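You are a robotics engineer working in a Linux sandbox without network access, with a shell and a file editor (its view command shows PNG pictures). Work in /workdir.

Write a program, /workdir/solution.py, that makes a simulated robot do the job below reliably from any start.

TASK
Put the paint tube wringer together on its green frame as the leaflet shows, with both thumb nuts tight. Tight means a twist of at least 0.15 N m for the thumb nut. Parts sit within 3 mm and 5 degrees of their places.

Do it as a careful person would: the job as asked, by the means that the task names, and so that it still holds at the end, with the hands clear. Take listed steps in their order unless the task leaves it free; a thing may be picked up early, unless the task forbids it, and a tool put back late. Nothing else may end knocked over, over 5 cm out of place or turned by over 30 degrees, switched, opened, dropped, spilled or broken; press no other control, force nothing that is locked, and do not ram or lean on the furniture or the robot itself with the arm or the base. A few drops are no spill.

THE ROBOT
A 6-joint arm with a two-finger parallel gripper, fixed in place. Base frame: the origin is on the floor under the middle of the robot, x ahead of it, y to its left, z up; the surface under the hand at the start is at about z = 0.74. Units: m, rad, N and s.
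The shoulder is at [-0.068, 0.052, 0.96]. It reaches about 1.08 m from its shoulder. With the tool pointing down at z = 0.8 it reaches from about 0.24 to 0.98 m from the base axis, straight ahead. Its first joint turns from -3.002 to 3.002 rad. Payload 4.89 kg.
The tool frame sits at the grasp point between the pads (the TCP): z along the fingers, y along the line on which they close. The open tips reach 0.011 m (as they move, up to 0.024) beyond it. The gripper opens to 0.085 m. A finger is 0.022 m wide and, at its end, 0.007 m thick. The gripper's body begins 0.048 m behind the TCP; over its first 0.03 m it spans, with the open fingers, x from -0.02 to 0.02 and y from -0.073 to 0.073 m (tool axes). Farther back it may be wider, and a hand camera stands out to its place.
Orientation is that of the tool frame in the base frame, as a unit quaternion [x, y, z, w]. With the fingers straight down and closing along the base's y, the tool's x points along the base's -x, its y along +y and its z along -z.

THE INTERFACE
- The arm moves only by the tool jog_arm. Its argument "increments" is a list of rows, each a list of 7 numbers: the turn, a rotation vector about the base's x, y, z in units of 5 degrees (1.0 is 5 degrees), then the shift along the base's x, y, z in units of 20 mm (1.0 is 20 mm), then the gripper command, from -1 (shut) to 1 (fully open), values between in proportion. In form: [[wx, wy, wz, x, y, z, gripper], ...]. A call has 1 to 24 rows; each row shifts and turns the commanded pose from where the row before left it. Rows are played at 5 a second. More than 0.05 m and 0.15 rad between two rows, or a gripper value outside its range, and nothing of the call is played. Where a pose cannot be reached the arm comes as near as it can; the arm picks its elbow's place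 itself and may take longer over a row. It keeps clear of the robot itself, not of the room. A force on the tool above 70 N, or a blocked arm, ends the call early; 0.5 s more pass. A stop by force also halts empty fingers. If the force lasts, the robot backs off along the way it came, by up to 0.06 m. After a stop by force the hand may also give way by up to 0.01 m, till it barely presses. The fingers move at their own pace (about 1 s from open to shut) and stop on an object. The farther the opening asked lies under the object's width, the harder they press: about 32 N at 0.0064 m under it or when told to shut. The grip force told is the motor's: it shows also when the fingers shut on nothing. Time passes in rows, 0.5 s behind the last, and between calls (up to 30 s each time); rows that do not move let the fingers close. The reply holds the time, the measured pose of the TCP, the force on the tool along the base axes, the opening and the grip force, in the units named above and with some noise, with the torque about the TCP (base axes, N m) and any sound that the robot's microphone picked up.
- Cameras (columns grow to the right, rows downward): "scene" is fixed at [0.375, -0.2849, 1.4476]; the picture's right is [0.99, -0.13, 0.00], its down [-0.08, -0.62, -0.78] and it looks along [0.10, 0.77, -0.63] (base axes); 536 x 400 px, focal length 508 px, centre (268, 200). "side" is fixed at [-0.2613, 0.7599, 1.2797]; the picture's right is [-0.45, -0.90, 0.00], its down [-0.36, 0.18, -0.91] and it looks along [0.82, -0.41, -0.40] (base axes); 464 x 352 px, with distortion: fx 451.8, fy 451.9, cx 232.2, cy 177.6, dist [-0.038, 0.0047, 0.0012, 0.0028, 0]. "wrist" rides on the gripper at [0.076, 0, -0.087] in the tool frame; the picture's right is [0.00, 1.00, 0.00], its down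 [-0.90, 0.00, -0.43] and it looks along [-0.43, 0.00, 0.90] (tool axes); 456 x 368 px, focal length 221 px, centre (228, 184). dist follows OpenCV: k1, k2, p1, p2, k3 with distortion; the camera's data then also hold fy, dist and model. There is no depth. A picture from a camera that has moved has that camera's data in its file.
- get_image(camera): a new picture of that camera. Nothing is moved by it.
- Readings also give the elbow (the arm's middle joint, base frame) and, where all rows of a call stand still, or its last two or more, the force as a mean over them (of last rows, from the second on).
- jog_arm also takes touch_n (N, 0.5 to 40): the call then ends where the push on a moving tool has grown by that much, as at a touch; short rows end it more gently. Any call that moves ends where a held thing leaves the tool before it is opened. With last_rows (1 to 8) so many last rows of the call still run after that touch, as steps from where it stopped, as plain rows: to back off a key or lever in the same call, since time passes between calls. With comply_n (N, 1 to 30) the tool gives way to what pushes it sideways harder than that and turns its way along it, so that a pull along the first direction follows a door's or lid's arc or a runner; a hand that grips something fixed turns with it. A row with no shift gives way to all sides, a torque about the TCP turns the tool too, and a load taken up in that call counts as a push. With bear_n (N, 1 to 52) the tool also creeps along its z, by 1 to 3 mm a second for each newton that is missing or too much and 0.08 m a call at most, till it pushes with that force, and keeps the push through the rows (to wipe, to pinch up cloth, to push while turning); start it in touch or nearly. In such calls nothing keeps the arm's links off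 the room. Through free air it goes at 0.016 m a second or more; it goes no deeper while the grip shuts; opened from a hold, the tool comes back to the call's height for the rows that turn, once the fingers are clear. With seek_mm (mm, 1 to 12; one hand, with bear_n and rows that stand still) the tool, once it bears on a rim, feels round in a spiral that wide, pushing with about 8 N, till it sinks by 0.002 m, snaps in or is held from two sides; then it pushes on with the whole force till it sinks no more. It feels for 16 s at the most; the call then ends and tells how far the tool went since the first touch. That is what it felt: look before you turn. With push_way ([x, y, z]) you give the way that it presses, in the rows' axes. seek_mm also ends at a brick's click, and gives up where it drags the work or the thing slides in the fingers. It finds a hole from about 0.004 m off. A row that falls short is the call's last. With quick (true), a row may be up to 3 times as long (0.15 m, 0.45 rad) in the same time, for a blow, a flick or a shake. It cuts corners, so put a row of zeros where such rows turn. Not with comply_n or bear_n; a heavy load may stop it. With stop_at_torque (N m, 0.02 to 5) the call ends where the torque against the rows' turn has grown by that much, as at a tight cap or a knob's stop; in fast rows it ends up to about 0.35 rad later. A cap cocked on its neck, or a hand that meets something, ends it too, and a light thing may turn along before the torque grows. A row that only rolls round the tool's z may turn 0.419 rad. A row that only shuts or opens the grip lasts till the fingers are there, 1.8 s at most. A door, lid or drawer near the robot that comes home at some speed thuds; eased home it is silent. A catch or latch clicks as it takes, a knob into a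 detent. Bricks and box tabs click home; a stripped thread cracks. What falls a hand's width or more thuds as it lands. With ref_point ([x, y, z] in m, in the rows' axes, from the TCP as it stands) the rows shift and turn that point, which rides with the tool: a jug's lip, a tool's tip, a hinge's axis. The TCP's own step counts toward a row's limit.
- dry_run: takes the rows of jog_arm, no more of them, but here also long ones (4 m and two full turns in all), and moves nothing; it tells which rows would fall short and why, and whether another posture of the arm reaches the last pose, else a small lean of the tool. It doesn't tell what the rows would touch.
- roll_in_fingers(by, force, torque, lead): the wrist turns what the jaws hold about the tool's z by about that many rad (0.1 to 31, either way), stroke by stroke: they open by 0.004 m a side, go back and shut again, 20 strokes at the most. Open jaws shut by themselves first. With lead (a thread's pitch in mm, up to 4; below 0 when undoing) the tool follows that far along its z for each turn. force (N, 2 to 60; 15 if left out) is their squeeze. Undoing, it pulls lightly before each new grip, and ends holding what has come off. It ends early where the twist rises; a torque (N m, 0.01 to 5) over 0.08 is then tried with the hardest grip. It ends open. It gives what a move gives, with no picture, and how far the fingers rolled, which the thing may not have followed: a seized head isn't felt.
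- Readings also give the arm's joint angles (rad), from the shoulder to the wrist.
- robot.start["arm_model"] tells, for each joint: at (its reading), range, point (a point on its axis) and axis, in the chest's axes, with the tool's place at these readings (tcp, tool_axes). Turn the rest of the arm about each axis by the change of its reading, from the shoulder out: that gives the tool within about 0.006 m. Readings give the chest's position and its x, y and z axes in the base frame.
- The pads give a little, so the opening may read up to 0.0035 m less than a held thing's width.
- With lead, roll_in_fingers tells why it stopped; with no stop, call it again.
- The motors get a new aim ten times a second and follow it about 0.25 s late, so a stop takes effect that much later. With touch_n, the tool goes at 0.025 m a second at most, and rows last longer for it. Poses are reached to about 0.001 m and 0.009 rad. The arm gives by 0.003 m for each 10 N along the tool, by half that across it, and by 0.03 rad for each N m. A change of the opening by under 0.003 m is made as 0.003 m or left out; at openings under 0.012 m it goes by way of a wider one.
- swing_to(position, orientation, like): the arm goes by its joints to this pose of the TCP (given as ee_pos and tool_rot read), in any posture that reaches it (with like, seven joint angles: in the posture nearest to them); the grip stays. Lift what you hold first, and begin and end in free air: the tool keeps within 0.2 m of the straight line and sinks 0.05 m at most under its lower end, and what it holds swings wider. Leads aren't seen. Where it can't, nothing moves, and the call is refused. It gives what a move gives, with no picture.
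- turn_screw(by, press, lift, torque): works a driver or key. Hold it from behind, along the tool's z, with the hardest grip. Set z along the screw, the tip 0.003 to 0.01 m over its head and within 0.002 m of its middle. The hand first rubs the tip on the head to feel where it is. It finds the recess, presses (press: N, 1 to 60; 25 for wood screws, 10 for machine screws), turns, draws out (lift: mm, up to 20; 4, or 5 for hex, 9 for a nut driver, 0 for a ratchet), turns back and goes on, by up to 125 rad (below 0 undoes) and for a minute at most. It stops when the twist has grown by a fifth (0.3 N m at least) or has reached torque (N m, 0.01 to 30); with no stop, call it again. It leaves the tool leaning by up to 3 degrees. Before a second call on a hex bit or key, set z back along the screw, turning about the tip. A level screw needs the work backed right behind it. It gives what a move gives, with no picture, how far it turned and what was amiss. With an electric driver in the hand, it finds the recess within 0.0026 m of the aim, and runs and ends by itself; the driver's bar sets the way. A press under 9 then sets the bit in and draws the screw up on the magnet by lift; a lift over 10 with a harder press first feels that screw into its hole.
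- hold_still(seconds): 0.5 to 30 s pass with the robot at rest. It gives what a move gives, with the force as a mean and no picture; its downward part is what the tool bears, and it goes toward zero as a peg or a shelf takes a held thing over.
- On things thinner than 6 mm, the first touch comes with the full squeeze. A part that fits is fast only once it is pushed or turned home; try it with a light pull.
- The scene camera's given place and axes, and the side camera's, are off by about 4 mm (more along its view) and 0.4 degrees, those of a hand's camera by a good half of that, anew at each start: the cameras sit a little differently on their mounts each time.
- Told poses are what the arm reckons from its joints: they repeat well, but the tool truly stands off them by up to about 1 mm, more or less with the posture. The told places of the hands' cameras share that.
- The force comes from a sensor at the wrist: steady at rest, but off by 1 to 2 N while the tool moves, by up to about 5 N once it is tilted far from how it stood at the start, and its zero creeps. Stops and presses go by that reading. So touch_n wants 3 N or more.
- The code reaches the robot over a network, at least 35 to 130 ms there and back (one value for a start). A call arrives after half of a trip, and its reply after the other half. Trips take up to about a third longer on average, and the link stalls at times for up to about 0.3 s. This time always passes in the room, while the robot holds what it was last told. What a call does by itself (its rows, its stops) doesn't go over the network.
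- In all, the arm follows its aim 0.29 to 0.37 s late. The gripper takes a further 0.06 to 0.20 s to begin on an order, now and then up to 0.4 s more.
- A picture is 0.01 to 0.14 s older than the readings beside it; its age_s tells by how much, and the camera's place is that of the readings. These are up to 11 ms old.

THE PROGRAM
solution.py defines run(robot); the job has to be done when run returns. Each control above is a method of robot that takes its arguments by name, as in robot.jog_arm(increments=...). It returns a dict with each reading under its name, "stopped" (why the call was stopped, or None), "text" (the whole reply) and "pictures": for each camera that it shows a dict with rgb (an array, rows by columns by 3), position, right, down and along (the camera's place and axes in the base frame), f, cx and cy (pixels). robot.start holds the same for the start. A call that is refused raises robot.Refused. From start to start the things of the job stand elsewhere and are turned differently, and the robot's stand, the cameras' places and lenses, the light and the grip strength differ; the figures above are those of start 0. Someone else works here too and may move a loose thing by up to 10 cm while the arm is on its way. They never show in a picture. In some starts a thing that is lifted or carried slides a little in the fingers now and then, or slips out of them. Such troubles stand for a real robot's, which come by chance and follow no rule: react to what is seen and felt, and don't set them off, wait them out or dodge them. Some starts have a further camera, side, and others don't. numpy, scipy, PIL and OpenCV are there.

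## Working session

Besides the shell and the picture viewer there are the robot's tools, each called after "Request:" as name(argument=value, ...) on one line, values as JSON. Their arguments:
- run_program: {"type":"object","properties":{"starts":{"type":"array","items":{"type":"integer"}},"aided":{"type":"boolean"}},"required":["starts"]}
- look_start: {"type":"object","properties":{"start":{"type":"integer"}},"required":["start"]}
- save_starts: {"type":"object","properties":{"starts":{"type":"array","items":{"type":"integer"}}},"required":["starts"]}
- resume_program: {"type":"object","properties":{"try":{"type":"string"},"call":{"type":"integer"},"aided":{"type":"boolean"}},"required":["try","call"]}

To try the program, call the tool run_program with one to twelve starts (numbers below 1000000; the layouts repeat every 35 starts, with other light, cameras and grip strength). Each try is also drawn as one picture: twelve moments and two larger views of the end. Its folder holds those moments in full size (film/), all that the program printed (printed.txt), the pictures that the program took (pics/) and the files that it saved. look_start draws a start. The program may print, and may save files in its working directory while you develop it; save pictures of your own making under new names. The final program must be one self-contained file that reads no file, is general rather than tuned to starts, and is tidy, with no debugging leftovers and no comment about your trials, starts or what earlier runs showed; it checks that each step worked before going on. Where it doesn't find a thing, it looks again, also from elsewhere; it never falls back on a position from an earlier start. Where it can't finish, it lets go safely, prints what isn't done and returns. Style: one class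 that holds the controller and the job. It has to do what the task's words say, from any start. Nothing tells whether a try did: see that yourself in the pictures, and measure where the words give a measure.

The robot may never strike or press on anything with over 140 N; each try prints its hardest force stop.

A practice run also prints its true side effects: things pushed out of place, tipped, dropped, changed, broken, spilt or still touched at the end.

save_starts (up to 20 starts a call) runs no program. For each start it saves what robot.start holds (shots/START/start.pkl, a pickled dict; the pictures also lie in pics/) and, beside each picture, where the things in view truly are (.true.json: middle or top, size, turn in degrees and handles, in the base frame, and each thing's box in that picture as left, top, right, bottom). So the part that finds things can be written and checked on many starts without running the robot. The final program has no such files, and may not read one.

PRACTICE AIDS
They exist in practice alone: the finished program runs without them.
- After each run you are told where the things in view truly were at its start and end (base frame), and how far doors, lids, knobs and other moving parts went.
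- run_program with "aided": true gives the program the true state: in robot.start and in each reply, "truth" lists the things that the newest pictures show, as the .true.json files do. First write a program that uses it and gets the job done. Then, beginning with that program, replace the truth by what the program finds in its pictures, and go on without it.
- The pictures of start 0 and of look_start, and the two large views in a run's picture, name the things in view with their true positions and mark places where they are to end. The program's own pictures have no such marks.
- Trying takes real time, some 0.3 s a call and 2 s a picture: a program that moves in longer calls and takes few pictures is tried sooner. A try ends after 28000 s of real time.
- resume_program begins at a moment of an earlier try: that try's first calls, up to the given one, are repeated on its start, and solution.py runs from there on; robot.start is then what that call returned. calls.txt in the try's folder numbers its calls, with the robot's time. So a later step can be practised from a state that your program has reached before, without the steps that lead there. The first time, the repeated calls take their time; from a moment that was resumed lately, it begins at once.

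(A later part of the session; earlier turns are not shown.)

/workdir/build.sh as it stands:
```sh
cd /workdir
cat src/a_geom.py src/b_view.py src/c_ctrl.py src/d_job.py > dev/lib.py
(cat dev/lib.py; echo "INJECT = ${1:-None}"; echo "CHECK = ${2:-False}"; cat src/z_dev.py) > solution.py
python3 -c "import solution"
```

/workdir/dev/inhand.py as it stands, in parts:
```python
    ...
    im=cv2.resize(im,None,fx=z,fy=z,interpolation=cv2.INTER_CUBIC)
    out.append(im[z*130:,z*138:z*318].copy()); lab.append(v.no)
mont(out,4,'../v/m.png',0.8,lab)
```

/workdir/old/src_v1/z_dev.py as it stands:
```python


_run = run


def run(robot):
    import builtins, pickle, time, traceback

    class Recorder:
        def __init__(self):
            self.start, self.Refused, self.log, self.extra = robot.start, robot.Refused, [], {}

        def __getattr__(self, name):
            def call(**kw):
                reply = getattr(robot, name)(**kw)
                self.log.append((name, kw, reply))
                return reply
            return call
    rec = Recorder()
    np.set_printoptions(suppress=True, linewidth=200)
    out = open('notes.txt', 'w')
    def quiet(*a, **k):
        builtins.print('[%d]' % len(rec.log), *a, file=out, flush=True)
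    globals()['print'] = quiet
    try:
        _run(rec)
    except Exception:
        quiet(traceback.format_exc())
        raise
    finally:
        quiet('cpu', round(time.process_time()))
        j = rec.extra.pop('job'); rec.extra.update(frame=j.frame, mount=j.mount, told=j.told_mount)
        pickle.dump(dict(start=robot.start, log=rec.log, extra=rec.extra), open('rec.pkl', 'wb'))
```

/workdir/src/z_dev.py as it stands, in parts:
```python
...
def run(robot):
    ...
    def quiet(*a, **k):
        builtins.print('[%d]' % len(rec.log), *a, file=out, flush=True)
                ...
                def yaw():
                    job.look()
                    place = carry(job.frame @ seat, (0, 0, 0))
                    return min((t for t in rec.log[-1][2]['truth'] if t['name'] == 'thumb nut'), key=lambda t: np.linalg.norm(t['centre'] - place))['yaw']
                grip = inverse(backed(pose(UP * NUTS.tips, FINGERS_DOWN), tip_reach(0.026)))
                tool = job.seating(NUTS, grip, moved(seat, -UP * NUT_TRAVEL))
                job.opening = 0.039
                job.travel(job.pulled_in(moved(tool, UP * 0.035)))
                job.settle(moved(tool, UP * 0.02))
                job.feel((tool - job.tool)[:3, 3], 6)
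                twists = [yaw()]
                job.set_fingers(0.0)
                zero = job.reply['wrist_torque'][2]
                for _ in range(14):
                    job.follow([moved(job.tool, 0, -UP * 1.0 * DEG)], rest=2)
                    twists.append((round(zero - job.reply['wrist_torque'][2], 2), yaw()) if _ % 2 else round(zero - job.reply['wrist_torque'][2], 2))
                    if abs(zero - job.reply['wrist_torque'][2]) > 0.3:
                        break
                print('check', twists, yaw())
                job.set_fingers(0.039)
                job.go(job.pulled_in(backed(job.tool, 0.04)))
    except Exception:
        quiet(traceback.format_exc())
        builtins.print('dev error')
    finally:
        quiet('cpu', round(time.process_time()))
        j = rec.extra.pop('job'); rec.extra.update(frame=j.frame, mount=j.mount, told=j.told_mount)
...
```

Request:
run_program(starts=[17,19,22,25,29,34], aided=true)

```text
start 17: the program crashed; ended at 902 s after 298 calls; force stops 0; side effects: wr nut1 is still touched; picture: runs/021_start17/film.png
truly, at the start (base frame, m): drive roller middle [0.675, 0.216, 0.757], turned -173.0 degrees; upper roller middle [0.844, 0.532, 0.753], turned 62.0 degrees; brass spacer middle [0.6, 0.5, 0.746], turned -113.0 degrees; pressure block middle [0.679, 0.393, 0.747], turned -41.0 degrees; brass spacer middle [0.665, 0.708, 0.746], turned 172.0 degrees; pressure block middle [0.724, 0.326, 0.747], turned 92.0 degrees; bridge plate middle [0.547, 0.399, 0.745], turned 148.0 degrees; thumb nut middle [0.509, 0.635, 0.748], turned -154.0 degrees; thumb nut middle [0.582, 0.567, 0.748], turned -159.0 degrees
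truly, at the end (base frame, m): drive roller middle [0.726, 0.504, 0.782], turned -45.0 degrees; upper roller middle [0.716, 0.516, 0.81], turned -45.0 degrees; brass spacer middle [0.683, 0.548, 0.796], turned 135.0 degrees; pressure block middle [0.683, 0.548, 0.825], turned -45.0 degrees; brass spacer middle [0.746, 0.484, 0.796], turned 135.0 degrees; pressure block middle [0.746, 0.484, 0.825], turned 135.0 degrees; bridge plate middle [0.714, 0.516, 0.838], turned 135.0 degrees; thumb nut middle [0.759, 0.497, 0.851], turned 145.0 degrees; thumb nut middle [0.67, 0.535, 0.851], turned 170.0 degrees; roller rest middle [0.849, 0.368, 0.753], turned -45.0 degrees; leaflet middle [0.952, 0.689, 0.873], turned -44.0 degrees; red colour block middle [0.403, 0.799, 0.748], turned -39.0 degrees; pink colour block middle [0.463, 0.859, 0.748], turned -52.0 degrees; teal colour block middle [0.343, 0.739, 0.748], turned -39.0 degrees; yellow colour block middle [0.523, 0.919, 0.748], turned -42.0 degrees
Traceback (most recent call last):
  File "solution.py", line 1581, in run
    print('check', out, yaw())
    ~~~~~^^^^^^^^^^^^^^^^^^^^^
  File "solution.py", line 1544, in quiet
    builtins.print('[%d]' % len(rec.log), *a, file=out, flush=True)
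    ~~~~~~~~~~~~~~^^^^^^^^^^^^^^^^^^^^^^^^^^^^^^^^^^^^^^^^^^^^^^^^^
AttributeError: 'list' object has no attribute 'write'

During handling of the above exception, another exception occurred:

Traceback (most recent call last):
  File "solution.py", line 1585, in run
    quiet(traceback.format_exc())
    ~~~~~^^^^^^^^^^^^^^^^^^^^^^^^
  File "solution.py", line 1544, in quiet
    builtins.print('[%d]' % len(rec.log), *a, file=out, flush=True)
    ~~~~~~~~~~~~~~^^^^^^^^^^^^^^^^^^^^^^^^^^^^^^^^^^^^^^^^^^^^^^^^^
AttributeError: 'list' object has no attribute 'write'

During handling of the above exception, another exception occurred:

Traceback (most recent call last):
  File "solution.py", line 1588, in run
    quiet('cpu', round(time.process_time()))
    ~~~~~^^^^^^^^^^^^^^^^^^^^^^^^^^^^^^^^^^^
  File "solution.py", line 1544, in quiet
    builtins.print('[%d]' % len(rec.log), *a, file=out, flush=True)
    ~~~~~~~~~~~~~~^^^^^^^^^^^^^^^^^^^^^^^^^^^^^^^^^^^^^^^^^^^^^^^^^
AttributeError: 'list' object has no attribute 'write'

start 19: the program crashed; ended at 1082 s after 364 calls; force stops 0; side effects: wr nut1 is still touched; picture: runs/021_start19/film.png
truly, at the start (base frame, m): drive roller middle [0.758, 0.243, 0.758], turned -79.0 degrees; upper roller middle [0.808, 0.443, 0.753], turned 28.0 degrees; brass spacer middle [0.506, 0.341, 0.746], turned -156.0 degrees; pressure block middle [0.54, 0.603, 0.747], turned -25.0 degrees; brass spacer middle [0.633, 0.581, 0.746], turned -126.0 degrees; pressure block middle [0.704, 0.549, 0.747], turned -92.0 degrees; bridge plate middle [0.555, 0.256, 0.745], turned 91.0 degrees; thumb nut middle [0.374, 0.456, 0.748], turned -178.0 degrees; thumb nut middle [0.477, 0.568, 0.748], turned -39.0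 degrees
truly, at the end (base frame, m): drive roller middle [0.621, 0.468, 0.782], turned -45.0 degrees; upper roller middle [0.608, 0.48, 0.81], turned -45.0 degrees; brass spacer middle [0.64, 0.449, 0.796], turned 135.0 degrees; pressure block middle [0.576, 0.513, 0.825], turned -45.0 degrees; brass spacer middle [0.576, 0.513, 0.796], turned -45.0 degrees; pressure block middle [0.64, 0.449, 0.825], turned -45.0 degrees; bridge plate middle [0.608, 0.48, 0.838], turned -45.0 degrees; thumb nut middle [0.652, 0.462, 0.851], turned 127.0 degrees; thumb nut middle [0.563, 0.5, 0.851], turned 1.0 degrees; roller rest middle [0.701, 0.343, 0.753], turned -56.0 degrees; leaflet middle [0.833, 0.676, 0.873], turned -41.0 degrees; red colour block middle [0.297, 0.764, 0.748], turned -39.0 degrees; pink colour block middle [0.357, 0.824, 0.748], turned -52.0 degrees; teal colour block middle [0.237, 0.704, 0.748], turned -39.0 degrees; yellow colour block middle [0.417, 0.884, 0.748], turned -42.0 degrees
Traceback (most recent call last):
  File "solution.py", line 1581, in run
    print('check', out, yaw())
    ~~~~~^^^^^^^^^^^^^^^^^^^^^
  File "solution.py", line 1544, in quiet
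    builtins.print('[%d]' % len(rec.log), *a, file=out, flush=True)
    ~~~~~~~~~~~~~~^^^^^^^^^^^^^^^^^^^^^^^^^^^^^^^^^^^^^^^^^^^^^^^^^
AttributeError: 'list' object has no attribute 'write'

During handling of the above exception, another exception occurred:

Traceback (most recent call last):
  File "solution.py", line 1585, in run
    quiet(traceback.format_exc())
    ~~~~~^^^^^^^^^^^^^^^^^^^^^^^^
  File "solution.py", line 1544, in quiet
    builtins.print('[%d]' % len(rec.log), *a, file=out, flush=True)
    ~~~~~~~~~~~~~~^^^^^^^^^^^^^^^^^^^^^^^^^^^^^^^^^^^^^^^^^^^^^^^^^
AttributeError: 'list' object has no attribute 'write'

During handling of the above exception, another exception occurred:

Traceback (most recent call last):
  File "solution.py", line 1588, in run
    quiet('cpu', round(time.process_time()))
    ~~~~~^^^^^^^^^^^^^^^^^^^^^^^^^^^^^^^^^^^
  File "solution.py", line 1544, in quiet
    builtins.print('[%d]' % len(rec.log), *a, file=out, flush=True)
    ~~~~~~~~~~~~~~^^^^^^^^^^^^^^^^^^^^^^^^^^^^^^^^^^^^^^^^^^^^^^^^^
AttributeError: 'list' object has no attribute 'write'

start 22: the program crashed; ended at 950 s after 298 calls; force stops 0; side effects: wr nut1 is still touched; picture: runs/021_start22/film.png
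truly, at the start (base frame, m): drive roller middle [0.705, 0.359, 0.764], turned -30.0 degrees; upper roller middle [0.494, 0.413, 0.753], turned -95.0 degrees; brass spacer middle [0.391, 0.593, 0.746], turned 34.0 degrees; pressure block middle [0.484, 0.723, 0.747], turned 151.0 degrees; brass spacer middle [0.577, 0.674, 0.746], turned -101.0 degrees; pressure block middle [0.672, 0.515, 0.747], turned -9.0 degrees; bridge plate middle [0.372, 0.479, 0.745], turned 11.0 degrees; thumb nut middle [0.417, 0.831, 0.748], turned -51.0 degrees; thumb nut middle [0.464, 0.643, 0.748], turned 166.0 degrees
truly, at the end (base frame, m): drive roller middle [0.551, 0.539, 0.782], turned -45.0 degrees; upper roller middle [0.537, 0.551, 0.81], turned 135.0 degrees; brass spacer middle [0.569, 0.52, 0.796], turned -45.0 degrees; pressure block middle [0.506, 0.583, 0.825], turned 135.0 degrees; brass spacer middle [0.506, 0.584, 0.796], turned -45.0 degrees; bridge plate middle [0.537, 0.552, 0.838], turned -45.0 degrees; thumb nut middle [0.582, 0.532, 0.851], turned -106.0 degrees; thumb nut middle [0.493, 0.571, 0.851], turned -175.0 degrees; leaflet middle [0.705, 0.764, 0.873], turned -48.0 degrees; roller rest middle [0.708, 0.399, 0.753], turned -30.0 degrees; red colour block middle [0.226, 0.834, 0.748], turned -39.0 degrees; teal colour block middle [0.166, 0.774, 0.748], turned -39.0 degrees; pink colour block middle [0.286, 0.894, 0.748], turned -52.0 degrees; yellow colour block middle [0.346, 0.955, 0.748], turned -42.0 degrees
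Traceback (most recent call last):
  File "solution.py", line 1581, in run
    print('check', out, yaw())
    ~~~~~^^^^^^^^^^^^^^^^^^^^^
  File "solution.py", line 1544, in quiet
    builtins.print('[%d]' % len(rec.log), *a, file=out, flush=True)
    ~~~~~~~~~~~~~~^^^^^^^^^^^^^^^^^^^^^^^^^^^^^^^^^^^^^^^^^^^^^^^^^
AttributeError: 'list' object has no attribute 'write'

During handling of the above exception, another exception occurred:

Traceback (most recent call last):
  File "solution.py", line 1585, in run
    quiet(traceback.format_exc())
    ~~~~~^^^^^^^^^^^^^^^^^^^^^^^^
  File "solution.py", line 1544, in quiet
    builtins.print('[%d]' % len(rec.log), *a, file=out, flush=True)
    ~~~~~~~~~~~~~~^^^^^^^^^^^^^^^^^^^^^^^^^^^^^^^^^^^^^^^^^^^^^^^^^
AttributeError: 'list' object has no attribute 'write'

During handling of the above exception, another exception occurred:

Traceback (most recent call last):
  File "solution.py", line 1588, in run
    quiet('cpu', round(time.process_time()))
    ~~~~~^^^^^^^^^^^^^^^^^^^^^^^^^^^^^^^^^^^
  File "solution.py", line 1544, in quiet
    builtins.print('[%d]' % len(rec.log), *a, file=out, flush=True)
    ~~~~~~~~~~~~~~^^^^^^^^^^^^^^^^^^^^^^^^^^^^^^^^^^^^^^^^^^^^^^^^^
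AttributeError: 'list' object has no attribute 'write'

start 25: the program crashed; ended at 1077 s after 350 calls; force stops 0; side effects: wr nut0 is still touched; picture: runs/021_start25/film.png
truly, at the start (base frame, m): drive roller middle [0.651, 0.252, 0.757], turned -169.0 degrees; upper roller middle [0.841, 0.436, 0.753], turned -156.0 degrees; brass spacer middle [0.413, 0.452, 0.746], turned 30.0 degrees; pressure block middle [0.326, 0.537, 0.747], turned -5.0 degrees; brass spacer middle [0.536, 0.729, 0.746], turned -81.0 degrees; pressure block middle [0.681, 0.588, 0.747], turned -86.0 degrees; bridge plate middle [0.509, 0.306, 0.745], turned -18.0 degrees; thumb nut middle [0.486, 0.598, 0.748], turned -159.0 degrees; thumb nut middle [0.487, 0.803, 0.748], turned 133.0 degrees
truly, at the end (base frame, m): drive roller middle [0.585, 0.504, 0.782], turned -45.0 degrees; upper roller middle [0.572, 0.517, 0.81], turned 135.0 degrees; brass spacer middle [0.541, 0.548, 0.796], turned 135.0 degrees; pressure block middle [0.604, 0.485, 0.825], turned -45.0 degrees; brass spacer middle [0.604, 0.485, 0.796], turned -45.0 degrees; pressure block middle [0.541, 0.548, 0.825], turned -45.0 degrees; bridge plate middle [0.572, 0.516, 0.838], turned -45.0 degrees; thumb nut middle [0.528, 0.535, 0.851], turned -143.0 degrees; thumb nut middle [0.617, 0.497, 0.851], turned 78.0 degrees; roller rest middle [0.707, 0.368, 0.753], turned -45.0 degrees; leaflet middle [0.74, 0.754, 0.873], turned -47.0 degrees; red colour block middle [0.262, 0.799, 0.748], turned -39.0 degrees; pink colour block middle [0.322, 0.859, 0.748], turned -52.0 degrees; teal colour block middle [0.202, 0.739, 0.748], turned -39.0 degrees; yellow colour block middle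 [0.382, 0.919, 0.748], turned -42.0 degrees
Traceback (most recent call last):
  File "solution.py", line 1581, in run
    print('check', out, yaw())
    ~~~~~^^^^^^^^^^^^^^^^^^^^^
  File "solution.py", line 1544, in quiet
    builtins.print('[%d]' % len(rec.log), *a, file=out, flush=True)
    ~~~~~~~~~~~~~~^^^^^^^^^^^^^^^^^^^^^^^^^^^^^^^^^^^^^^^^^^^^^^^^^
AttributeError: 'list' object has no attribute 'write'

During handling of the above exception, another exception occurred:

Traceback (most recent call last):
  File "solution.py", line 1585, in run
    quiet(traceback.format_exc())
    ~~~~~^^^^^^^^^^^^^^^^^^^^^^^^
  File "solution.py", line 1544, in quiet
    builtins.print('[%d]' % len(rec.log), *a, file=out, flush=True)
    ~~~~~~~~~~~~~~^^^^^^^^^^^^^^^^^^^^^^^^^^^^^^^^^^^^^^^^^^^^^^^^^
AttributeError: 'list' object has no attribute 'write'

During handling of the above exception, another exception occurred:

Traceback (most recent call last):
  File "solution.py", line 1588, in run
    quiet('cpu', round(time.process_time()))
    ~~~~~^^^^^^^^^^^^^^^^^^^^^^^^^^^^^^^^^^^
  File "solution.py", line 1544, in quiet
    builtins.print('[%d]' % len(rec.log), *a, file=out, flush=True)
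    ~~~~~~~~~~~~~~^^^^^^^^^^^^^^^^^^^^^^^^^^^^^^^^^^^^^^^^^^^^^^^^^
AttributeError: 'list' object has no attribute 'write'

start 29: the program crashed; ended at 873 s after 271 calls; force stops 0; side effects: wr nut1 is still touched; picture: runs/021_start29/film.png
truly, at the start (base frame, m): drive roller middle [0.751, 0.42, 0.757], turned 46.0 degrees; upper roller middle [0.713, 0.593, 0.753], turned -163.0 degrees; brass spacer middle [0.346, 0.446, 0.746], turned 130.0 degrees; pressure block middle [0.48, 0.46, 0.747], turned 80.0 degrees; brass spacer middle [0.507, 0.529, 0.746], turned -21.0 degrees; pressure block middle [0.855, 0.439, 0.747], turned -35.0 degrees; bridge plate middle [0.597, 0.373, 0.745], turned 118.0 degrees; thumb nut middle [0.567, 0.629, 0.748], turned 26.0 degrees; thumb nut middle [0.596, 0.564, 0.748], turned -52.0 degrees
truly, at the end (base frame, m): drive roller middle [0.691, 0.469, 0.782], turned -45.0 degrees; upper roller middle [0.679, 0.481, 0.81], turned 135.0 degrees; brass spacer middle [0.711, 0.449, 0.796], turned 135.0 degrees; pressure block middle [0.647, 0.513, 0.825], turned 135.0 degrees; brass spacer middle [0.647, 0.513, 0.796], turned -45.0 degrees; bridge plate middle [0.679, 0.481, 0.838], turned -45.0 degrees; thumb nut middle [0.723, 0.462, 0.851], turned -19.0 degrees; thumb nut middle [0.634, 0.5, 0.851], turned -38.0 degrees; roller rest middle [0.813, 0.332, 0.753], turned -45.0 degrees; leaflet middle [0.923, 0.678, 0.873], turned -45.0 degrees; red colour block middle [0.368, 0.764, 0.748], turned -39.0 degrees; pink colour block middle [0.428, 0.824, 0.748], turned -52.0 degrees; teal colour block middle [0.308, 0.704, 0.748], turned -39.0 degrees; yellow colour block middle [0.488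, 0.884, 0.748], turned -42.0 degrees
Traceback (most recent call last):
  File "solution.py", line 1581, in run
    print('check', out, yaw())
    ~~~~~^^^^^^^^^^^^^^^^^^^^^
  File "solution.py", line 1544, in quiet
    builtins.print('[%d]' % len(rec.log), *a, file=out, flush=True)
    ~~~~~~~~~~~~~~^^^^^^^^^^^^^^^^^^^^^^^^^^^^^^^^^^^^^^^^^^^^^^^^^
AttributeError: 'list' object has no attribute 'write'

During handling of the above exception, another exception occurred:

Traceback (most recent call last):
  File "solution.py", line 1585, in run
    quiet(traceback.format_exc())
    ~~~~~^^^^^^^^^^^^^^^^^^^^^^^^
  File "solution.py", line 1544, in quiet
    builtins.print('[%d]' % len(rec.log), *a, file=out, flush=True)
    ~~~~~~~~~~~~~~^^^^^^^^^^^^^^^^^^^^^^^^^^^^^^^^^^^^^^^^^^^^^^^^^
AttributeError: 'list' object has no attribute 'write'

During handling of the above exception, another exception occurred:

Traceback (most recent call last):
  File "solution.py", line 1588, in run
    quiet('cpu', round(time.process_time()))
    ~~~~~^^^^^^^^^^^^^^^^^^^^^^^^^^^^^^^^^^^
  File "solution.py", line 1544, in quiet
    builtins.print('[%d]' % len(rec.log), *a, file=out, flush=True)
    ~~~~~~~~~~~~~~^^^^^^^^^^^^^^^^^^^^^^^^^^^^^^^^^^^^^^^^^^^^^^^^^
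AttributeError: 'list' object has no attribute 'write'

start 34: the program crashed; ended at 867 s after 267 calls; force stops 0; side effects: wr nut0 is still touched; picture: runs/021_start34/film.png
truly, at the start (base frame, m): drive roller middle [0.709, -0.28, 0.757], turned -112.0 degrees; upper roller middle [0.732, -0.129, 0.753], turned -86.0 degrees; brass spacer middle [0.692, -0.176, 0.746], turned 57.0 degrees; pressure block middle [0.747, 0.229, 0.747], turned 58.0 degrees; brass spacer middle [0.881, 0.199, 0.746], turned -172.0 degrees; pressure block middle [0.99, -0.107, 0.747], turned 122.0 degrees; bridge plate middle [0.701, 0.03, 0.745], turned -160.0 degrees; thumb nut middle [0.838, 0.094, 0.748], turned 167.0 degrees; thumb nut middle [0.963, -0.01, 0.748], turned 115.0 degrees
truly, at the end (base frame, m): drive roller middle [0.87, -0.058, 0.782], turned -90.0 degrees; upper roller middle [0.87, -0.04, 0.81], turned 90.0 degrees; brass spacer middle [0.87, -0.085, 0.796], turned 90.0 degrees; pressure block middle [0.87, -0.085, 0.825], turned 90.0 degrees; brass spacer middle [0.87, 0.005, 0.796], turned -90.0 degrees; pressure block middle [0.87, 0.005, 0.825], turned 90.0 degrees; bridge plate middle [0.87, -0.04, 0.838], turned 90.0 degrees; thumb nut middle [0.852, 0.005, 0.851], turned 146.0 degrees; thumb nut middle [0.888, -0.085, 0.851], turned -70.0 degrees; roller rest middle [0.86, -0.24, 0.753], turned -90.0 degrees; leaflet middle [1.162, -0.077, 0.873], turned -86.0 degrees; red colour block middle [0.85, 0.38, 0.748], turned -84.0 degrees; pink colour block middle [0.935, 0.38, 0.748], turned -97.0 degrees; teal colour block middle [0.765, 0.38, 0.748], turned -84.0 degrees
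Traceback (most recent call last):
  File "solution.py", line 1581, in run
    print('check', out, yaw())
    ~~~~~^^^^^^^^^^^^^^^^^^^^^
  File "solution.py", line 1544, in quiet
    builtins.print('[%d]' % len(rec.log), *a, file=out, flush=True)
    ~~~~~~~~~~~~~~^^^^^^^^^^^^^^^^^^^^^^^^^^^^^^^^^^^^^^^^^^^^^^^^^
AttributeError: 'list' object has no attribute 'write'

During handling of the above exception, another exception occurred:

Traceback (most recent call last):
  File "solution.py", line 1585, in run
    quiet(traceback.format_exc())
    ~~~~~^^^^^^^^^^^^^^^^^^^^^^^^
  File "solution.py", line 1544, in quiet
    builtins.print('[%d]' % len(rec.log), *a, file=out, flush=True)
    ~~~~~~~~~~~~~~^^^^^^^^^^^^^^^^^^^^^^^^^^^^^^^^^^^^^^^^^^^^^^^^^
AttributeError: 'list' object has no attribute 'write'

During handling of the above exception, another exception occurred:

Traceback (most recent call last):
  File "solution.py", line 1588, in run
    quiet('cpu', round(time.process_time()))
    ~~~~~^^^^^^^^^^^^^^^^^^^^^^^^^^^^^^^^^^^
  File "solution.py", line 1544, in quiet
    builtins.print('[%d]' % len(rec.log), *a, file=out, flush=True)
    ~~~~~~~~~~~~~~^^^^^^^^^^^^^^^^^^^^^^^^^^^^^^^^^^^^^^^^^^^^^^^^^
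AttributeError: 'list' object has no attribute 'write'
```

```bash
cd /workdir; python3 - <<'EOF'
s=open('src/z_dev.py').read()
s=s.replace("out = [yaw()]","twists = [yaw()]").replace("out.append(","twists.append(").replace("print('check', out, yaw())","print('check', twists, yaw())")
s=s.replace("""        quiet(traceback.format_exc())
        raise
""","""        quiet(traceback.format_exc())
        builtins.print('dev error')
""")
open('src/z_dev.py','w').write(s)
EOF
sh build.sh None True; cd dev; python3 summ.py 021 v | sed 's/ measured | err/ err/' | cut -c1-150; tail -22 ../runs/021_start34/calls.txt | cut -c1-200 | tail -8
```

```text
== 021_start17 grips 9 parks 0 inspects 2 lost 0 drags 0 | dri0.5 bra-0.0 bra-0.5 upp-0.2 pre-0.1 pre-0.5 bri0.8 thu-0.3 thu5.7 thu-0.1 []
   [252] insert thumb nut 0 short 5.7 [0.5 0.7] [-0.1, 0.7, 0.8] [-0.06, 0.09, 0.02]
   [253] seek stopped in row 6: it sank and bears again, or is held from two sides; the commanded pose is now the measured one [-0.0009, 0.0001, -0.00
   [257] height thumb nut [0.79 0.5 0.34] [-1.6 0.8 7. ]
== 021_start19 grips 11 parks 0 inspects 6 lost 2 drags 0 | dri-1.2 bra-0.3 bra41.6 bra1.7 upp0.1 pre-1.8 pre-1.0 bri8.0 bri4.6 thu-0.7 thu-0.2 []
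   [51] grip brass spacer 81 tilt 10 regrips 1 gap 13.1 width 0.024
   [59] lost brass spacer [-53.3 99.2 6. ]
   [81] inspect brass spacer [-60. 105. 6.] 0.64
   [81] measured brass spacer [-57.4 104.3 6. ] x[-0.23 0.97 0. ] z[0. 0. 1.] err [0. 0.8 0.6] yaw 0 tilt 0 vs 0,0 0.64 0.73 0.77
   [126] insert brass spacer 0 short 41.6 [0.1 0.4] [-0.6, -1.8, 0.7] [-0.06, 0.02, -0.01]
   [127] seek stopped in row 6: it sank and bears again, or is held from two sides; the commanded pose is now the measured one [-0.0007, -0.0016, -0.0
   [163] sight pressure block 0.0 [0. 0. 0.] 0
   [171] inspect pressure block [-134. 39. 7.] 0.3
   [185] inspect pressure block [-116. 92. 6.] 0.64
   [185] measured pressure block [-119.5 90.9 6.3] x[0.89 0.45 0. ] z[ 0. -0. -1.] err [-0.5 0.9 -0.2] yaw 0 tilt 0 vs 0,180 0.64 0.74 0.75
   [238] insert bridge plate 0 short 8.0 [-0. 0.1] [-0.2, 0.1, 1.1] [0.02, -0.12, 0.01]
   [239] seek None [0.0011, -0.0014, -0.0028]
   [240] insert bridge plate sought short 4.6 [-0.9 1.3] [1.1, 4.0, 1.5] [0.05, -0.12, 0.22]
   [252] lost thumb nut [-57. -19.6 8. ]
   [274] inspect thumb nut [-95. -20. 11.] 0.63
   [274] measured thumb nut [-90.3 -22.9 7.9] x[0.71 0.7 0. ] z[0. 0. 1.] err [-0.8 1.5 0.4] yaw 34 tilt 0 vs 0,0 0.63 0.69 0.85
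   [274] grip thumb nut 64 tilt 5 regrips 0 gap 1.6 width 0.026000000000000002
   [336] height thumb nut [0.53 0.22 0.34] [-1.8 3.2 6.4]
== 021_start22 grips 10 parks 0 inspects 4 lost 0 drags 0 | dri0.0 bra0.2 bra-0.8 upp-0.2 pre-0.4 pre-0.3 bri0.3 thu-0.3 thu0.4 []
   [93] inspect brass spacer [-133. -75. 6.] 0.0
   [107] inspect brass spacer [-179. -57. 6.] 0.55
   [107] measured brass spacer [-183.6 -56.6 5.2] x[0.23 0.97 0. ] z[ 0. -0. -1.] err [ 0.2 0. -1.1] yaw 0 tilt 0 vs 0,179 0.55 0.72 0.59
   [109] sight brass spacer 0.35 [-0.2 -0.4 -0. ] 0
   [265] height thumb nut [0.73 0.6 0.32] [-1.7 -0.2 7.1]
== 021_start25 grips 11 parks 1 inspects 6 lost 1 drags 0 | dri0.9 bra-0.7 bra-0.3 upp0.4 pre-0.4 pre-0.5 bri0.7 thu0.3 thu-0.4 []
   [64] lost brass spacer [ -67.4 -157.5 6. ]
   [79] inspect brass spacer [ -71. -161. 6.] 0.56
   [79] measured brass spacer [ -68.6 -163.2 5.9] x[0.17 0.99 0. ] z[0. 0. 1.] err [-0.3 -0.3 -0.9] yaw 1 tilt 0 vs 0,0 0.56 0.75 0.56
   [199] height pressure block [0.78 0.42 0.43] [-1.6 4.5 5.2]
   [257] sight thumb nut 0.0 [0. 0. 0.] 0
   [265] inspect thumb nut [-263. 142. 8.] 0.0
   [279] inspect thumb nut [-333. 199. 6.] 0.68
   [279] measured thumb nut [-333.8 196.5 7.4] x[ 0.26 0.96 -0. ] z[0. 0. 1.] err [-1.2 -0.1 -1.5] yaw -6 tilt 0 vs 0,0 0.68 0.73 0.88
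   [279] grip thumb nut 79 tilt 15 regrips 1 gap 13.2 width 0.026000000000000002
   [286] parking 0 15 1
   [288] set down -0.4
   [298] inspect thumb nut [-240. 36. 8.] 0.66
   [298] measured thumb nut [-240. 36.9 7.8] x[ 0.74 -0.68 -0. ] z[ 0. -0. 1.] err [-1. -0.5 -1.1] yaw -34 tilt 0 vs 0,0 0.66 0.74 0.78
   [322] height thumb nut [0.76 0.6 0.35] [-1.6 -0.2 6.7]
== 021_start29 grips 9 parks 0 inspects 2 lost 0 drags 0 | dri0.6 bra-0.4 bra-0.3 upp0.4 pre-0.2 pre-0.7 bri0.4 thu-0.4 thu-0.2 []
== 021_start34 grips 9 parks 0 inspects 2 lost 0 drags 0 | dri0.7 bra-0.4 bra-0.2 upp0.5 pre-0.6 pre-0.6 bri0.5 thu-0.5 thu-0.2 []
260 861.8 s get_image
261 863.1 s jog_arm
262 864.5 s jog_arm
263 864.5 s get_image
264 865.9 s jog_arm
265 867.2 s jog_arm
266 867.3 s get_image
267 867.4 s get_image
```

```bash
cd /workdir && ls && cat build.sh && wc -l src/* && ls runs | tail -20
```

```text
build.sh
dev
old
pics
runs
shots
solution.py
src
start0
v
cd /workdir
cat src/a_geom.py src/b_view.py src/c_ctrl.py src/d_job.py > dev/lib.py
(cat dev/lib.py; echo "INJECT = ${1:-None}"; echo "CHECK = ${2:-False}"; cat src/z_dev.py) > solution.py
python3 -c "import solution"
  387 src/a_geom.py
  359 src/b_view.py
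  256 src/c_ctrl.py
  498 src/d_job.py
   88 src/z_dev.py
 1588 total
017_start10
017_start27
018_start11
018_start23
018_start27
018_start33
019_start0
019_start1
019_start2
019_start4
020_start12
020_start3
020_start5
020_start6
021_start17
021_start19
021_start22
021_start25
021_start29
021_start34
```

```bash
cd /workdir && cat src/a_geom.py
```

```text
"""Assembles the paint tube wringer on its frame, guided by the hand camera and by touch."""

from itertools import product
from types import SimpleNamespace

import cv2
import numpy as np
from scipy.ndimage import gaussian_filter
from scipy.spatial import ConvexHull
from scipy.spatial.transform import Rotation

MM = 0.001
DEG = np.pi / 180
TABLE_HEIGHT = 0.74
UP = np.array([0.0, 0.0, 1.0])
FINGERS_DOWN = np.diag([-1.0, 1.0, -1.0])
FULL_OPENING = 85 * MM
LEANS = (-56 * DEG, 36 * DEG)


# Poses are 4 x 4 matrices.

def pose(position=(0, 0, 0), rotation=None):
    matrix = np.eye(4)
    matrix[:3, 3] = position
    if rotation is not None:
        matrix[:3, :3] = rotation
    return matrix


def turn(vector):
    return Rotation.from_rotvec(np.array(vector, float)).as_matrix()


def turn_vector(rotation):
    return Rotation.from_matrix(rotation).as_rotvec()


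def inverse(matrix):
    return pose(-matrix[:3, 3] @ matrix[:3, :3], matrix[:3, :3].T)


def moved(matrix, shift, vector=(0, 0, 0)):
    """The pose shifted, and turned about its own origin, in the outer axes."""
    return pose(matrix[:3, 3] + shift, turn(vector) @ matrix[:3, :3])


def carry(matrix, points):
    return np.asarray(points, float) @ matrix[:3, :3].T + matrix[:3, 3]


def unit(vectors):
    return vectors / np.maximum(np.linalg.norm(vectors, axis=-1, keepdims=True), 1e-12)


def apart(first, second):
    return np.linalg.norm(first[:3, 3] - second[:3, 3])


def turned_apart(first, second):
    return np.linalg.norm(turn_vector(first[:3, :3] @ second[:3, :3].T))


def tilt(tool):
    return np.arccos(np.clip(-tool[2, 2], -1, 1))


def backed(tool, distance):
    return tool @ pose((0, 0, -distance))


def bearing(vector):
    return np.arctan2(vector[1], vector[0])


def wrapped(angle):
    return (angle + np.pi) % (2 * np.pi) - np.pi


def swing(start, end):
    """The shortest rotation vector that takes one direction to another."""
    normal = np.cross(start, end)
    return unit(normal) * np.arctan2(np.linalg.norm(normal), start @ end)


def hand_axes(heading, lean=0.0):
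    """Fingers down, leaning towards the heading; the camera trails and looks that way too."""
    return turn(UP * heading) @ turn([0, -lean, 0]) @ FINGERS_DOWN


def grid(*axes):
    return np.stack(np.meshgrid(*axes, indexing="ij"), axis=-1)


# A shape has lines (edges to look for), tubes (round walls), convex solids and a rough colour.

def shape(lines=(), hulls=(), tubes=(), spacing=1.5, tone="any"):
    """Builds a shape in metres from line ends, corner clouds and (start, end, radius) in mm."""
    points, tangents = [np.zeros((0, 3))], [np.zeros((0, 3))]
    for start, end in np.array(lines, float).reshape(-1, 2, 3):
        points.append(dotted(start, end, spacing))
        tangents.append(np.tile(unit(end - start), (len(points[-1]), 1)))
    corners = [np.array(hull, float) * MM for hull in hulls]
    return SimpleNamespace(
        points=np.vstack(points) * MM, tangents=np.vstack(tangents), corners=corners,
        solids=[np.unique(ConvexHull(c).equations.round(7), axis=0) for c in corners],
        tubes=[(np.array(a) * MM, np.array(b) * MM, radius * MM) for a, b, radius in tubes],
        radius=np.linalg.norm(np.vstack(corners), axis=1).max(), spacing=spacing * MM, tone=tone)


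def dotted(start, end, spacing):
    count = max(1, round(np.linalg.norm(end - start) / spacing))
    return start + np.outer((np.arange(count) + 0.5) / count, end - start)


def layer(outline, level, axis=2):
    return np.insert(np.array(outline, float), axis, level, axis=1)


def rim(outline, level, axis=2):
    corners = layer(outline, level, axis)
    return list(zip(corners, np.roll(corners, -1, axis=0)))


def prism(outline, low, high, axis=2):
    return np.vstack([layer(outline, low, axis), layer(outline, high, axis)])


def prism_lines(outline, low, high, axis=2):
    sides = zip(layer(outline, low, axis), layer(outline, high, axis))
    return rim(outline, low, axis) + rim(outline, high, axis) + list(sides)


def oblong(x0, x1, y0, y1):
    return [(x0, y0), (x1, y0), (x1, y1), (x0, y1)]


def ring(radius, centre=(0, 0), count=32):
    angles = np.arange(count) * 2 * np.pi / count
    return np.c_[np.cos(angles), np.sin(angles)] * radius + centre


def frame_shape():
    """The frame: x runs along the rollers towards the knob, y away from the label."""
    base, stop = oblong(-61.7, 61.7, -44.7, 44.7), oblong(-55.8, -52.5, -19.9, 19.9)
    cheek = [(8.5, 12), (35.9, 12), (27.9, 92), (10.4, 92), (8.5, 89.2)]
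    upright = cheek[1:] + [(8.5, 33.8), (-8.5, 33.8)] + [(-y, z) for y, z in cheek[:0:-1]]
    lines = prism_lines(base, 0, 12) + prism_lines(stop, 12, 46.8)
    hulls, tubes = [prism(base, 0, 12), prism(stop, 12, 46.8)], []
    for side in (-1, 1):
        inner, outer, stud = side * 39.15, side * 50.85, (side * 45, side * 18)
        guide = [(inner, 12), (side * 35.3, 12), (side * 35.3, 41.7), (inner, 47.8)]
        tab = oblong(side * 61.7, side * 81.9, -11.8, 11.8)
        lines += prism_lines(upright, inner, outer, 0) + prism_lines(tab, 0, 7.4)
        lines += rim(ring(4.3, (side * 72, 0), 16), 9.8) + rim(ring(2.9, stud, 12), 113.3)
        hulls += [prism(oblong(inner, outer, -9, 9), 12, 33.8), prism(tab, 0, 7.4),
                  prism(ring(2.9, stud, 8), 92, 113.5)]
        tubes.append(((*stud, 92), (*stud, 112), 2.9))
        for half in (-1, 1):
            lines += prism_lines(guide, half * 8.5, half * 22.2, 1)
            hulls += [prism([(half * y, z) for y, z in cheek], inner, outer, 0),
                      prism(guide, half * 8.5, half * 22.2, 1)]
    return shape(lines, hulls, tubes, 2.0, "green")


def turned_shape(sections, axis, tone, lines=(), spacing=2.0):
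    """A round part from its sections (start, end, radius) along one axis."""
    lines, hulls, tubes = list(lines), [], []
    for start, end, radius in sections:
        circle = ring(radius, count=int(8 + 2 * radius))
        lines += rim(circle, start, axis) + rim(circle, end, axis)
        hulls.append(prism(circle, start, end, axis))
        tubes.append((np.eye(3)[axis] * start, np.eye(3)[axis] * end, radius))
    return shape(lines, hulls, tubes, spacing, tone)


def slider_shape(height, tone):
    """An H-shaped block: its flanges face along x and straddle an upright."""
    half = [(9.2, -11.9), (9.2, 11.9), (6.7, 11.9), (6.7, 7.6), (-6.7, 7.6), (-6.7, 11.9)]
    boxes = oblong(-9.2, -6.7, -11.9, 11.9), oblong(6.7, 9.2, -11.9, 11.9), oblong(-9, 9, -7.6, 7.6)
    return shape(prism_lines(half + [(-x, -y) for x, y in half], -height / 2, height / 2),
                 [prism(box, -height / 2, height / 2) for box in boxes], spacing=1.0, tone=tone)


def plate_shape():
    outline = oblong(-57.7, 57.7, -27.7, 27.7)
    holes = [line for side, level in product((-1, 1), (-5, 4.8))
             for line in rim(ring(3.7, (side * 45, side * 18), 24), level)]
    return shape(prism_lines(outline, -5, 4.8) + holes, [prism(outline, -5, 4.8)], spacing=2.0, tone="green")


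def rest_shape():
    """The wooden roller rest: a board with two notched rails."""
    board = oblong(-55, 55, -60, 60)
    hulls, lines = [prism(board, 0, 6)], prism_lines(board, 0, 6)
    rail = [(-60, 6), (60, 6), (60, 26), (43, 26), (43, 16), (25, 16), (25, 26)]
    for side in (-1, 1):
        hulls.append(prism(oblong(side * 39, side * 49, -60, 60), 6, 26))
        lines += prism_lines(rail + [(-y, z) for y, z in rail[:1:-1]], side * 39, side * 49, 0)
    return shape(lines, hulls, spacing=3.0, tone="wood")


FRAME, ROLLER_REST = frame_shape(), rest_shape()
LEAFLET = shape(hulls=[prism([(-7, 0), (186, 0), (128, 266)], -212, 212, 0)])
LEAFLET_FOOT = shape(hulls=[prism(oblong(-210, 210, -7, 7), 0, 1)])
TABLE_TOP = shape(hulls=[prism(oblong(-900, 900, -900, 900), -100, 0)])
BENCH_END = shape(hulls=[prism(oblong(450, 600, -600, 600), 0, 500)])
KNOB = turned_shape([(71.5, 84.5, 20.5)], 0, "red")
ROLLER_SECTIONS = [(-33.8, 33.8, 13.3), (-50.4, -33.8, 7.9), (33.8, 50.4, 7.9)]
DRIVE_ROLLER = turned_shape(ROLLER_SECTIONS + [(50.4, 71.5, 5), (71.5, 84.5, 20.5)], 0, "grey")
UPPER_ROLLER = turned_shape(ROLLER_SECTIONS, 0, "grey")
SPACER, BLOCK, PLATE = slider_shape(12, "yellow"), slider_shape(14, "grey"), plate_shape()
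NUT = turned_shape([(-2.5, 7.8, 12.8), (-8, -2.5, 8)], 2, "yellow",
                   rim(ring(3, count=16), 7.8) + rim(ring(3, count=16), -8), spacing=1.5)


def tip_reach(opening):
    """How far the finger tips stand beyond the tool's centre at an opening."""
    return np.sqrt((57.5 * MM) ** 2 - (opening / 2 - 5.7 * MM) ** 2) - 33 * MM


def finger_shape(opening):
    """The pads and the linkage behind them, in the tool's axes."""
    gap, tip = opening / 2 / MM, tip_reach(opening) / MM
    pad = [(gap, tip + 0.3), (gap + 7.5, tip + 0.3), (gap + 7.5, tip - 38), (gap, tip - 38)]
    back = [(gap + 7, tip - 15), (gap + 15, tip - 22), (gap + 16, tip - 38), (gap + 7, tip - 38)]
    link = [(gap, tip - 38), (gap + 30, tip - 40), (74, -80), (6, -80)]
    hulls = [prism(oblong(-30, 33, -45, 45), -100, -61.5)]
    for side in (-1, 1):
        for outline, half in ((pad, 11.3), (back, 9), (link, 21)):
            hulls.append(prism([(side * y, z) for y, z in outline], -half, half, 0))
    return shape(hulls=hulls)


def tip_corners(opening):
    return np.array(list(product((-11 * MM, 11 * MM), (-opening / 2 - 7 * MM, opening / 2 + 7 * MM),
                                 [tip_reach(opening)])))


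def hand_balls(opening):
    """Balls (x, y, z, radius) that fill the fingers, the hand, its camera and the wrist."""
    gap, tip = opening / 2 / MM, tip_reach(opening) / MM
    balls = [(x, gap + 3.5, tip - depth, 3.5) for x in (-8, 0, 8) for depth in (3, 9, 16, 24, 32)]
    for x in (-1, 1):
        balls += [(4 * x, gap + 8, tip - 25, 6), (4 * x, gap + 11, tip - 35, 8)]
        for share in (0, 0.33, 0.67, 1):
            balls += [(14 * x, gap + 7.5 + share * (5.7 - gap), (tip - 44.5) * (1 - share) - 77.5 * share, 6),
                      (6 * x, gap + 25 + share * (36 - gap), (tip - 51) * (1 - share) - 78 * share, 10)]
    balls += [(0, 30, -80, 22)]
    balls += [(x, -y, z, radius) for x, y, z, radius in balls]
    balls += [(0, 0, -82, 24), (0, 0, -110, 42), (82, 0, -100, 27), (58, 0, -128, 20)]
    balls += [(0, 0, -z, 55) for z in (145, 190, 235, 280)]
    return np.array(balls) * MM


def distance_to(model, points):
    """A lower bound of the distance from each point to a shape; below zero inside."""
    return np.min([(points @ planes[:, :3].T + planes[:, 3]).max(axis=1) for planes in model.solids], axis=0)


def gap_to(things, points, limit):
    """The distance from each point to the nearest of the things, up to a limit."""
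    gaps = np.full(len(points), float(limit))
    for model, placing in things:
        near = np.linalg.norm(points - placing[:3, 3], axis=1) < model.radius + limit
        if near.any():
            gaps[near] = np.minimum(gaps[near], distance_to(model, carry(inverse(placing), points[near])))
    return gaps


def first_hit(starts, rays, model):
    """How many of its own lengths each ray runs till it enters the shape; infinite if it misses."""
    result = np.full(len(rays), np.inf)
    for planes in model.solids:
        height = starts @ planes[:, :3].T + planes[:, 3] + 0.15 * MM
        rate = rays @ planes[:, :3].T
        cut = -height / np.where(np.abs(rate) < 1e-9, 1e-9, rate)
        enter = np.where(rate <= -1e-9, cut, 0).max(axis=1, initial=0)
        leave = np.where(rate > -1e-9, cut, np.inf).min(axis=1, initial=np.inf)
        result = np.where(enter < leave, np.minimum(result, enter), result)
    return result


def hidden(points, eye, things):
    """Tells for each point whether one of the things lies between it and the eye."""
    result = np.zeros(len(points), bool)
    for model, placing in things:
        own = carry(inverse(placing), points[~result])
        result[~result] = first_hit(own, carry(inverse(placing), eye) - own, model) < 1
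    return result


def underside(model, placing):
    return carry(placing, np.vstack(model.corners))[:, 2].min()


def outline_points(model, eye):
    """Points and tangents of the edges and round walls of a shape, as seen from the eye."""
    points, tangents = [model.points], [model.tangents]
    for start, end, radius in model.tubes:
        axis = unit(end - start)
        out = (eye - start) - axis * ((eye - start) @ axis)
        cosine = radius / max(np.linalg.norm(out), 1e-9)
        for side in (-1, 1) if cosine < 0.9 else ():
            across = side * np.sqrt(1 - cosine ** 2) * np.cross(axis, unit(out))
            points.append(dotted(start, end, model.spacing) + radius * (cosine * unit(out) + across))
            tangents.append(np.tile(axis, (len(points[-1]), 1)))
    return np.vstack(points), np.vstack(tangents)


# The kinds of parts

def turns_about(axis, degrees):
    return [pose(rotation=turn(np.eye(3)[axis] * angle * DEG)) for angle in degrees]


def make_kind(name, model, coats, seats, flips, spans, attitudes, tips=0, entry=0, give=0, spin=None, offsets=(0,)):
    """A kind of part; lengths are given in mm.

    coats: its colours, each with the shape that bears it. seats: its places on the frame.
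    flips: the axes about which a half turn leaves it as it was. spin: its axis, if it is round.
    spans: its width along each axis on which the fingers may close; the first suits the seat.
    attitudes: the ways it lies on a table, each a turn in degrees with the number of times that
    it must be tipped over from there; the first is upright.
    tips, offsets: the level of the finger tips on it, and their places along it.
    entry: how far over its seat it first meets the frame. give: how far short still counts as home.
    """
    spins = [pose()] if spin is None else turns_about(spin, range(0, 360, 10))
    halves = [pose()] + [turns_about(axis, [180])[0] for axis in flips]
    alike = [half @ same for half, same in product(halves, spins)]
    lying = [pose(rotation=turn(np.array(vector) * DEG)) for vector, _ in attitudes]
    return SimpleNamespace(
        name=name, shape=model, coats=coats, seats=[pose(np.array(seat) * MM) for seat in seats],
        small=model.radius < 0.03, spin=spin, spins=spins, alike=alike,
        spans=[(axis, width * MM) for axis, width in spans],
        attitudes=[moved(placing, -UP * underside(model, placing)) for placing in lying],
        downs=np.array([-(placing @ same)[2, :3] for placing, same in product(lying, alike)]),
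        tippings=np.repeat([count for _, count in attitudes], len(alike)),
        tips=tips * MM, offsets=np.array(offsets) * MM, entry=entry * MM, give=give * MM)


UPRIGHT = ((0, 0, 0), 0)
SLIDER_ATTITUDES = [UPRIGHT, ((0, 90, 0), 1), ((90, 0, 0), 1)]
DRIVE = make_kind("drive roller", DRIVE_ROLLER, {"steel": UPPER_ROLLER, "red": KNOB}, [(1, 0, 42)], (),
                  [(1, 27)], [((0, -3.9, 0), 0)], tips=-8, entry=58, give=3.5, spin=0, offsets=(6, 0, -8, 14))
UPPER = make_kind("upper roller", UPPER_ROLLER, {"steel": UPPER_ROLLER}, [(0, 0, 70)], (2,),
                  [(1, 27)], [UPRIGHT], tips=-8, entry=30, give=6, spin=0, offsets=(0, -10, 10))
SPACERS = make_kind("brass spacer", SPACER, {"brass": SPACER}, [(-45, 0, 56), (45, 0, 56)], (0, 1, 2),
                    [(0, 19), (1, 24), (2, 12)], SLIDER_ATTITUDES, tips=0, entry=42, give=7)
BLOCKS = make_kind("pressure block", BLOCK, {"black": BLOCK}, [(-45, 0, 85), (45, 0, 85)], (0, 1, 2),
                   [(0, 19), (1, 24), (2, 14)], SLIDER_ATTITUDES, tips=-0.5, entry=14, give=6)
BRIDGE = make_kind("bridge plate", PLATE, {"pale green": PLATE}, [(0, 0, 97)], (2,),
                   [(1, 56), (2, 10)], [UPRIGHT, ((0, 90, 0), 1), ((0, 180, 0), 2), ((90, 0, 0), 2)],
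                   tips=-3.5, entry=22, give=5, offsets=(0, -12, 12, -24, 24))
NUTS = make_kind("thumb nut", NUT, {"brass": NUT}, [(-45, -18, 117), (45, 18, 117)], (),
                 [(1, 26), (2, 16)], [UPRIGHT, ((0, 90, 0), 1), ((0, 49, 0), 1), ((0, 180, 0), 2)],
                 tips=-4, entry=6, give=3.8, spin=2)
REST = make_kind("roller rest", ROLLER_REST, {"wood": ROLLER_REST}, [], (2,), [], [UPRIGHT])
LEAFLET_ORDER = (DRIVE, SPACERS, UPPER, BLOCKS, BRIDGE, NUTS)
CLOSING_ALONG = hand_axes(np.pi / 2), FINGERS_DOWN, turn([np.pi / 2, 0, 0]) @ FINGERS_DOWN
SWINGS = np.array(turns_about(1, range(0, 360, 5)))[:, :3, :3]


def levelled(kind, placing):
    """A round part's pose, turned about its axis so that its y is level."""
    if kind.spin is None:
        return placing
    axis = placing[:3, kind.spin]
    slope = np.arccos(np.clip(axis[2], -1, 1)) - (np.pi / 2 if kind.spin == 0 else 0)
    return pose(placing[:3, 3], turn(UP * bearing(axis)) @ turn([0, slope, 0]))


def skew(kind, first, second):
    """How far two poses of a part are turned apart, turns that leave it as it was aside."""
    traces = np.einsum("ij,kij->k", first[:3, :3].T @ second[:3, :3], np.array(kind.alike)[:, :3, :3])
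    return np.arccos(np.clip((traces.max() - 1) / 2, -1, 1))


def laying(kind, held):
    """The best way to lay down a part that has this pose in the tool: the tippings left, and the hand's lean."""
    downs = kind.downs @ held[:3, :3].T
    leans = np.arctan2(downs[:, 0], downs[:, 2])
    possible = (np.abs(downs[:, 1]) < 0.22) & (leans > LEANS[0]) & (leans < LEANS[1])
    best = np.where(possible, kind.tippings + np.abs(leans) / 10 + np.abs(downs[:, 1]), np.inf).argmin()
    return (kind.tippings[best], leans[best]) if possible[best] else (3, 0.0)
```

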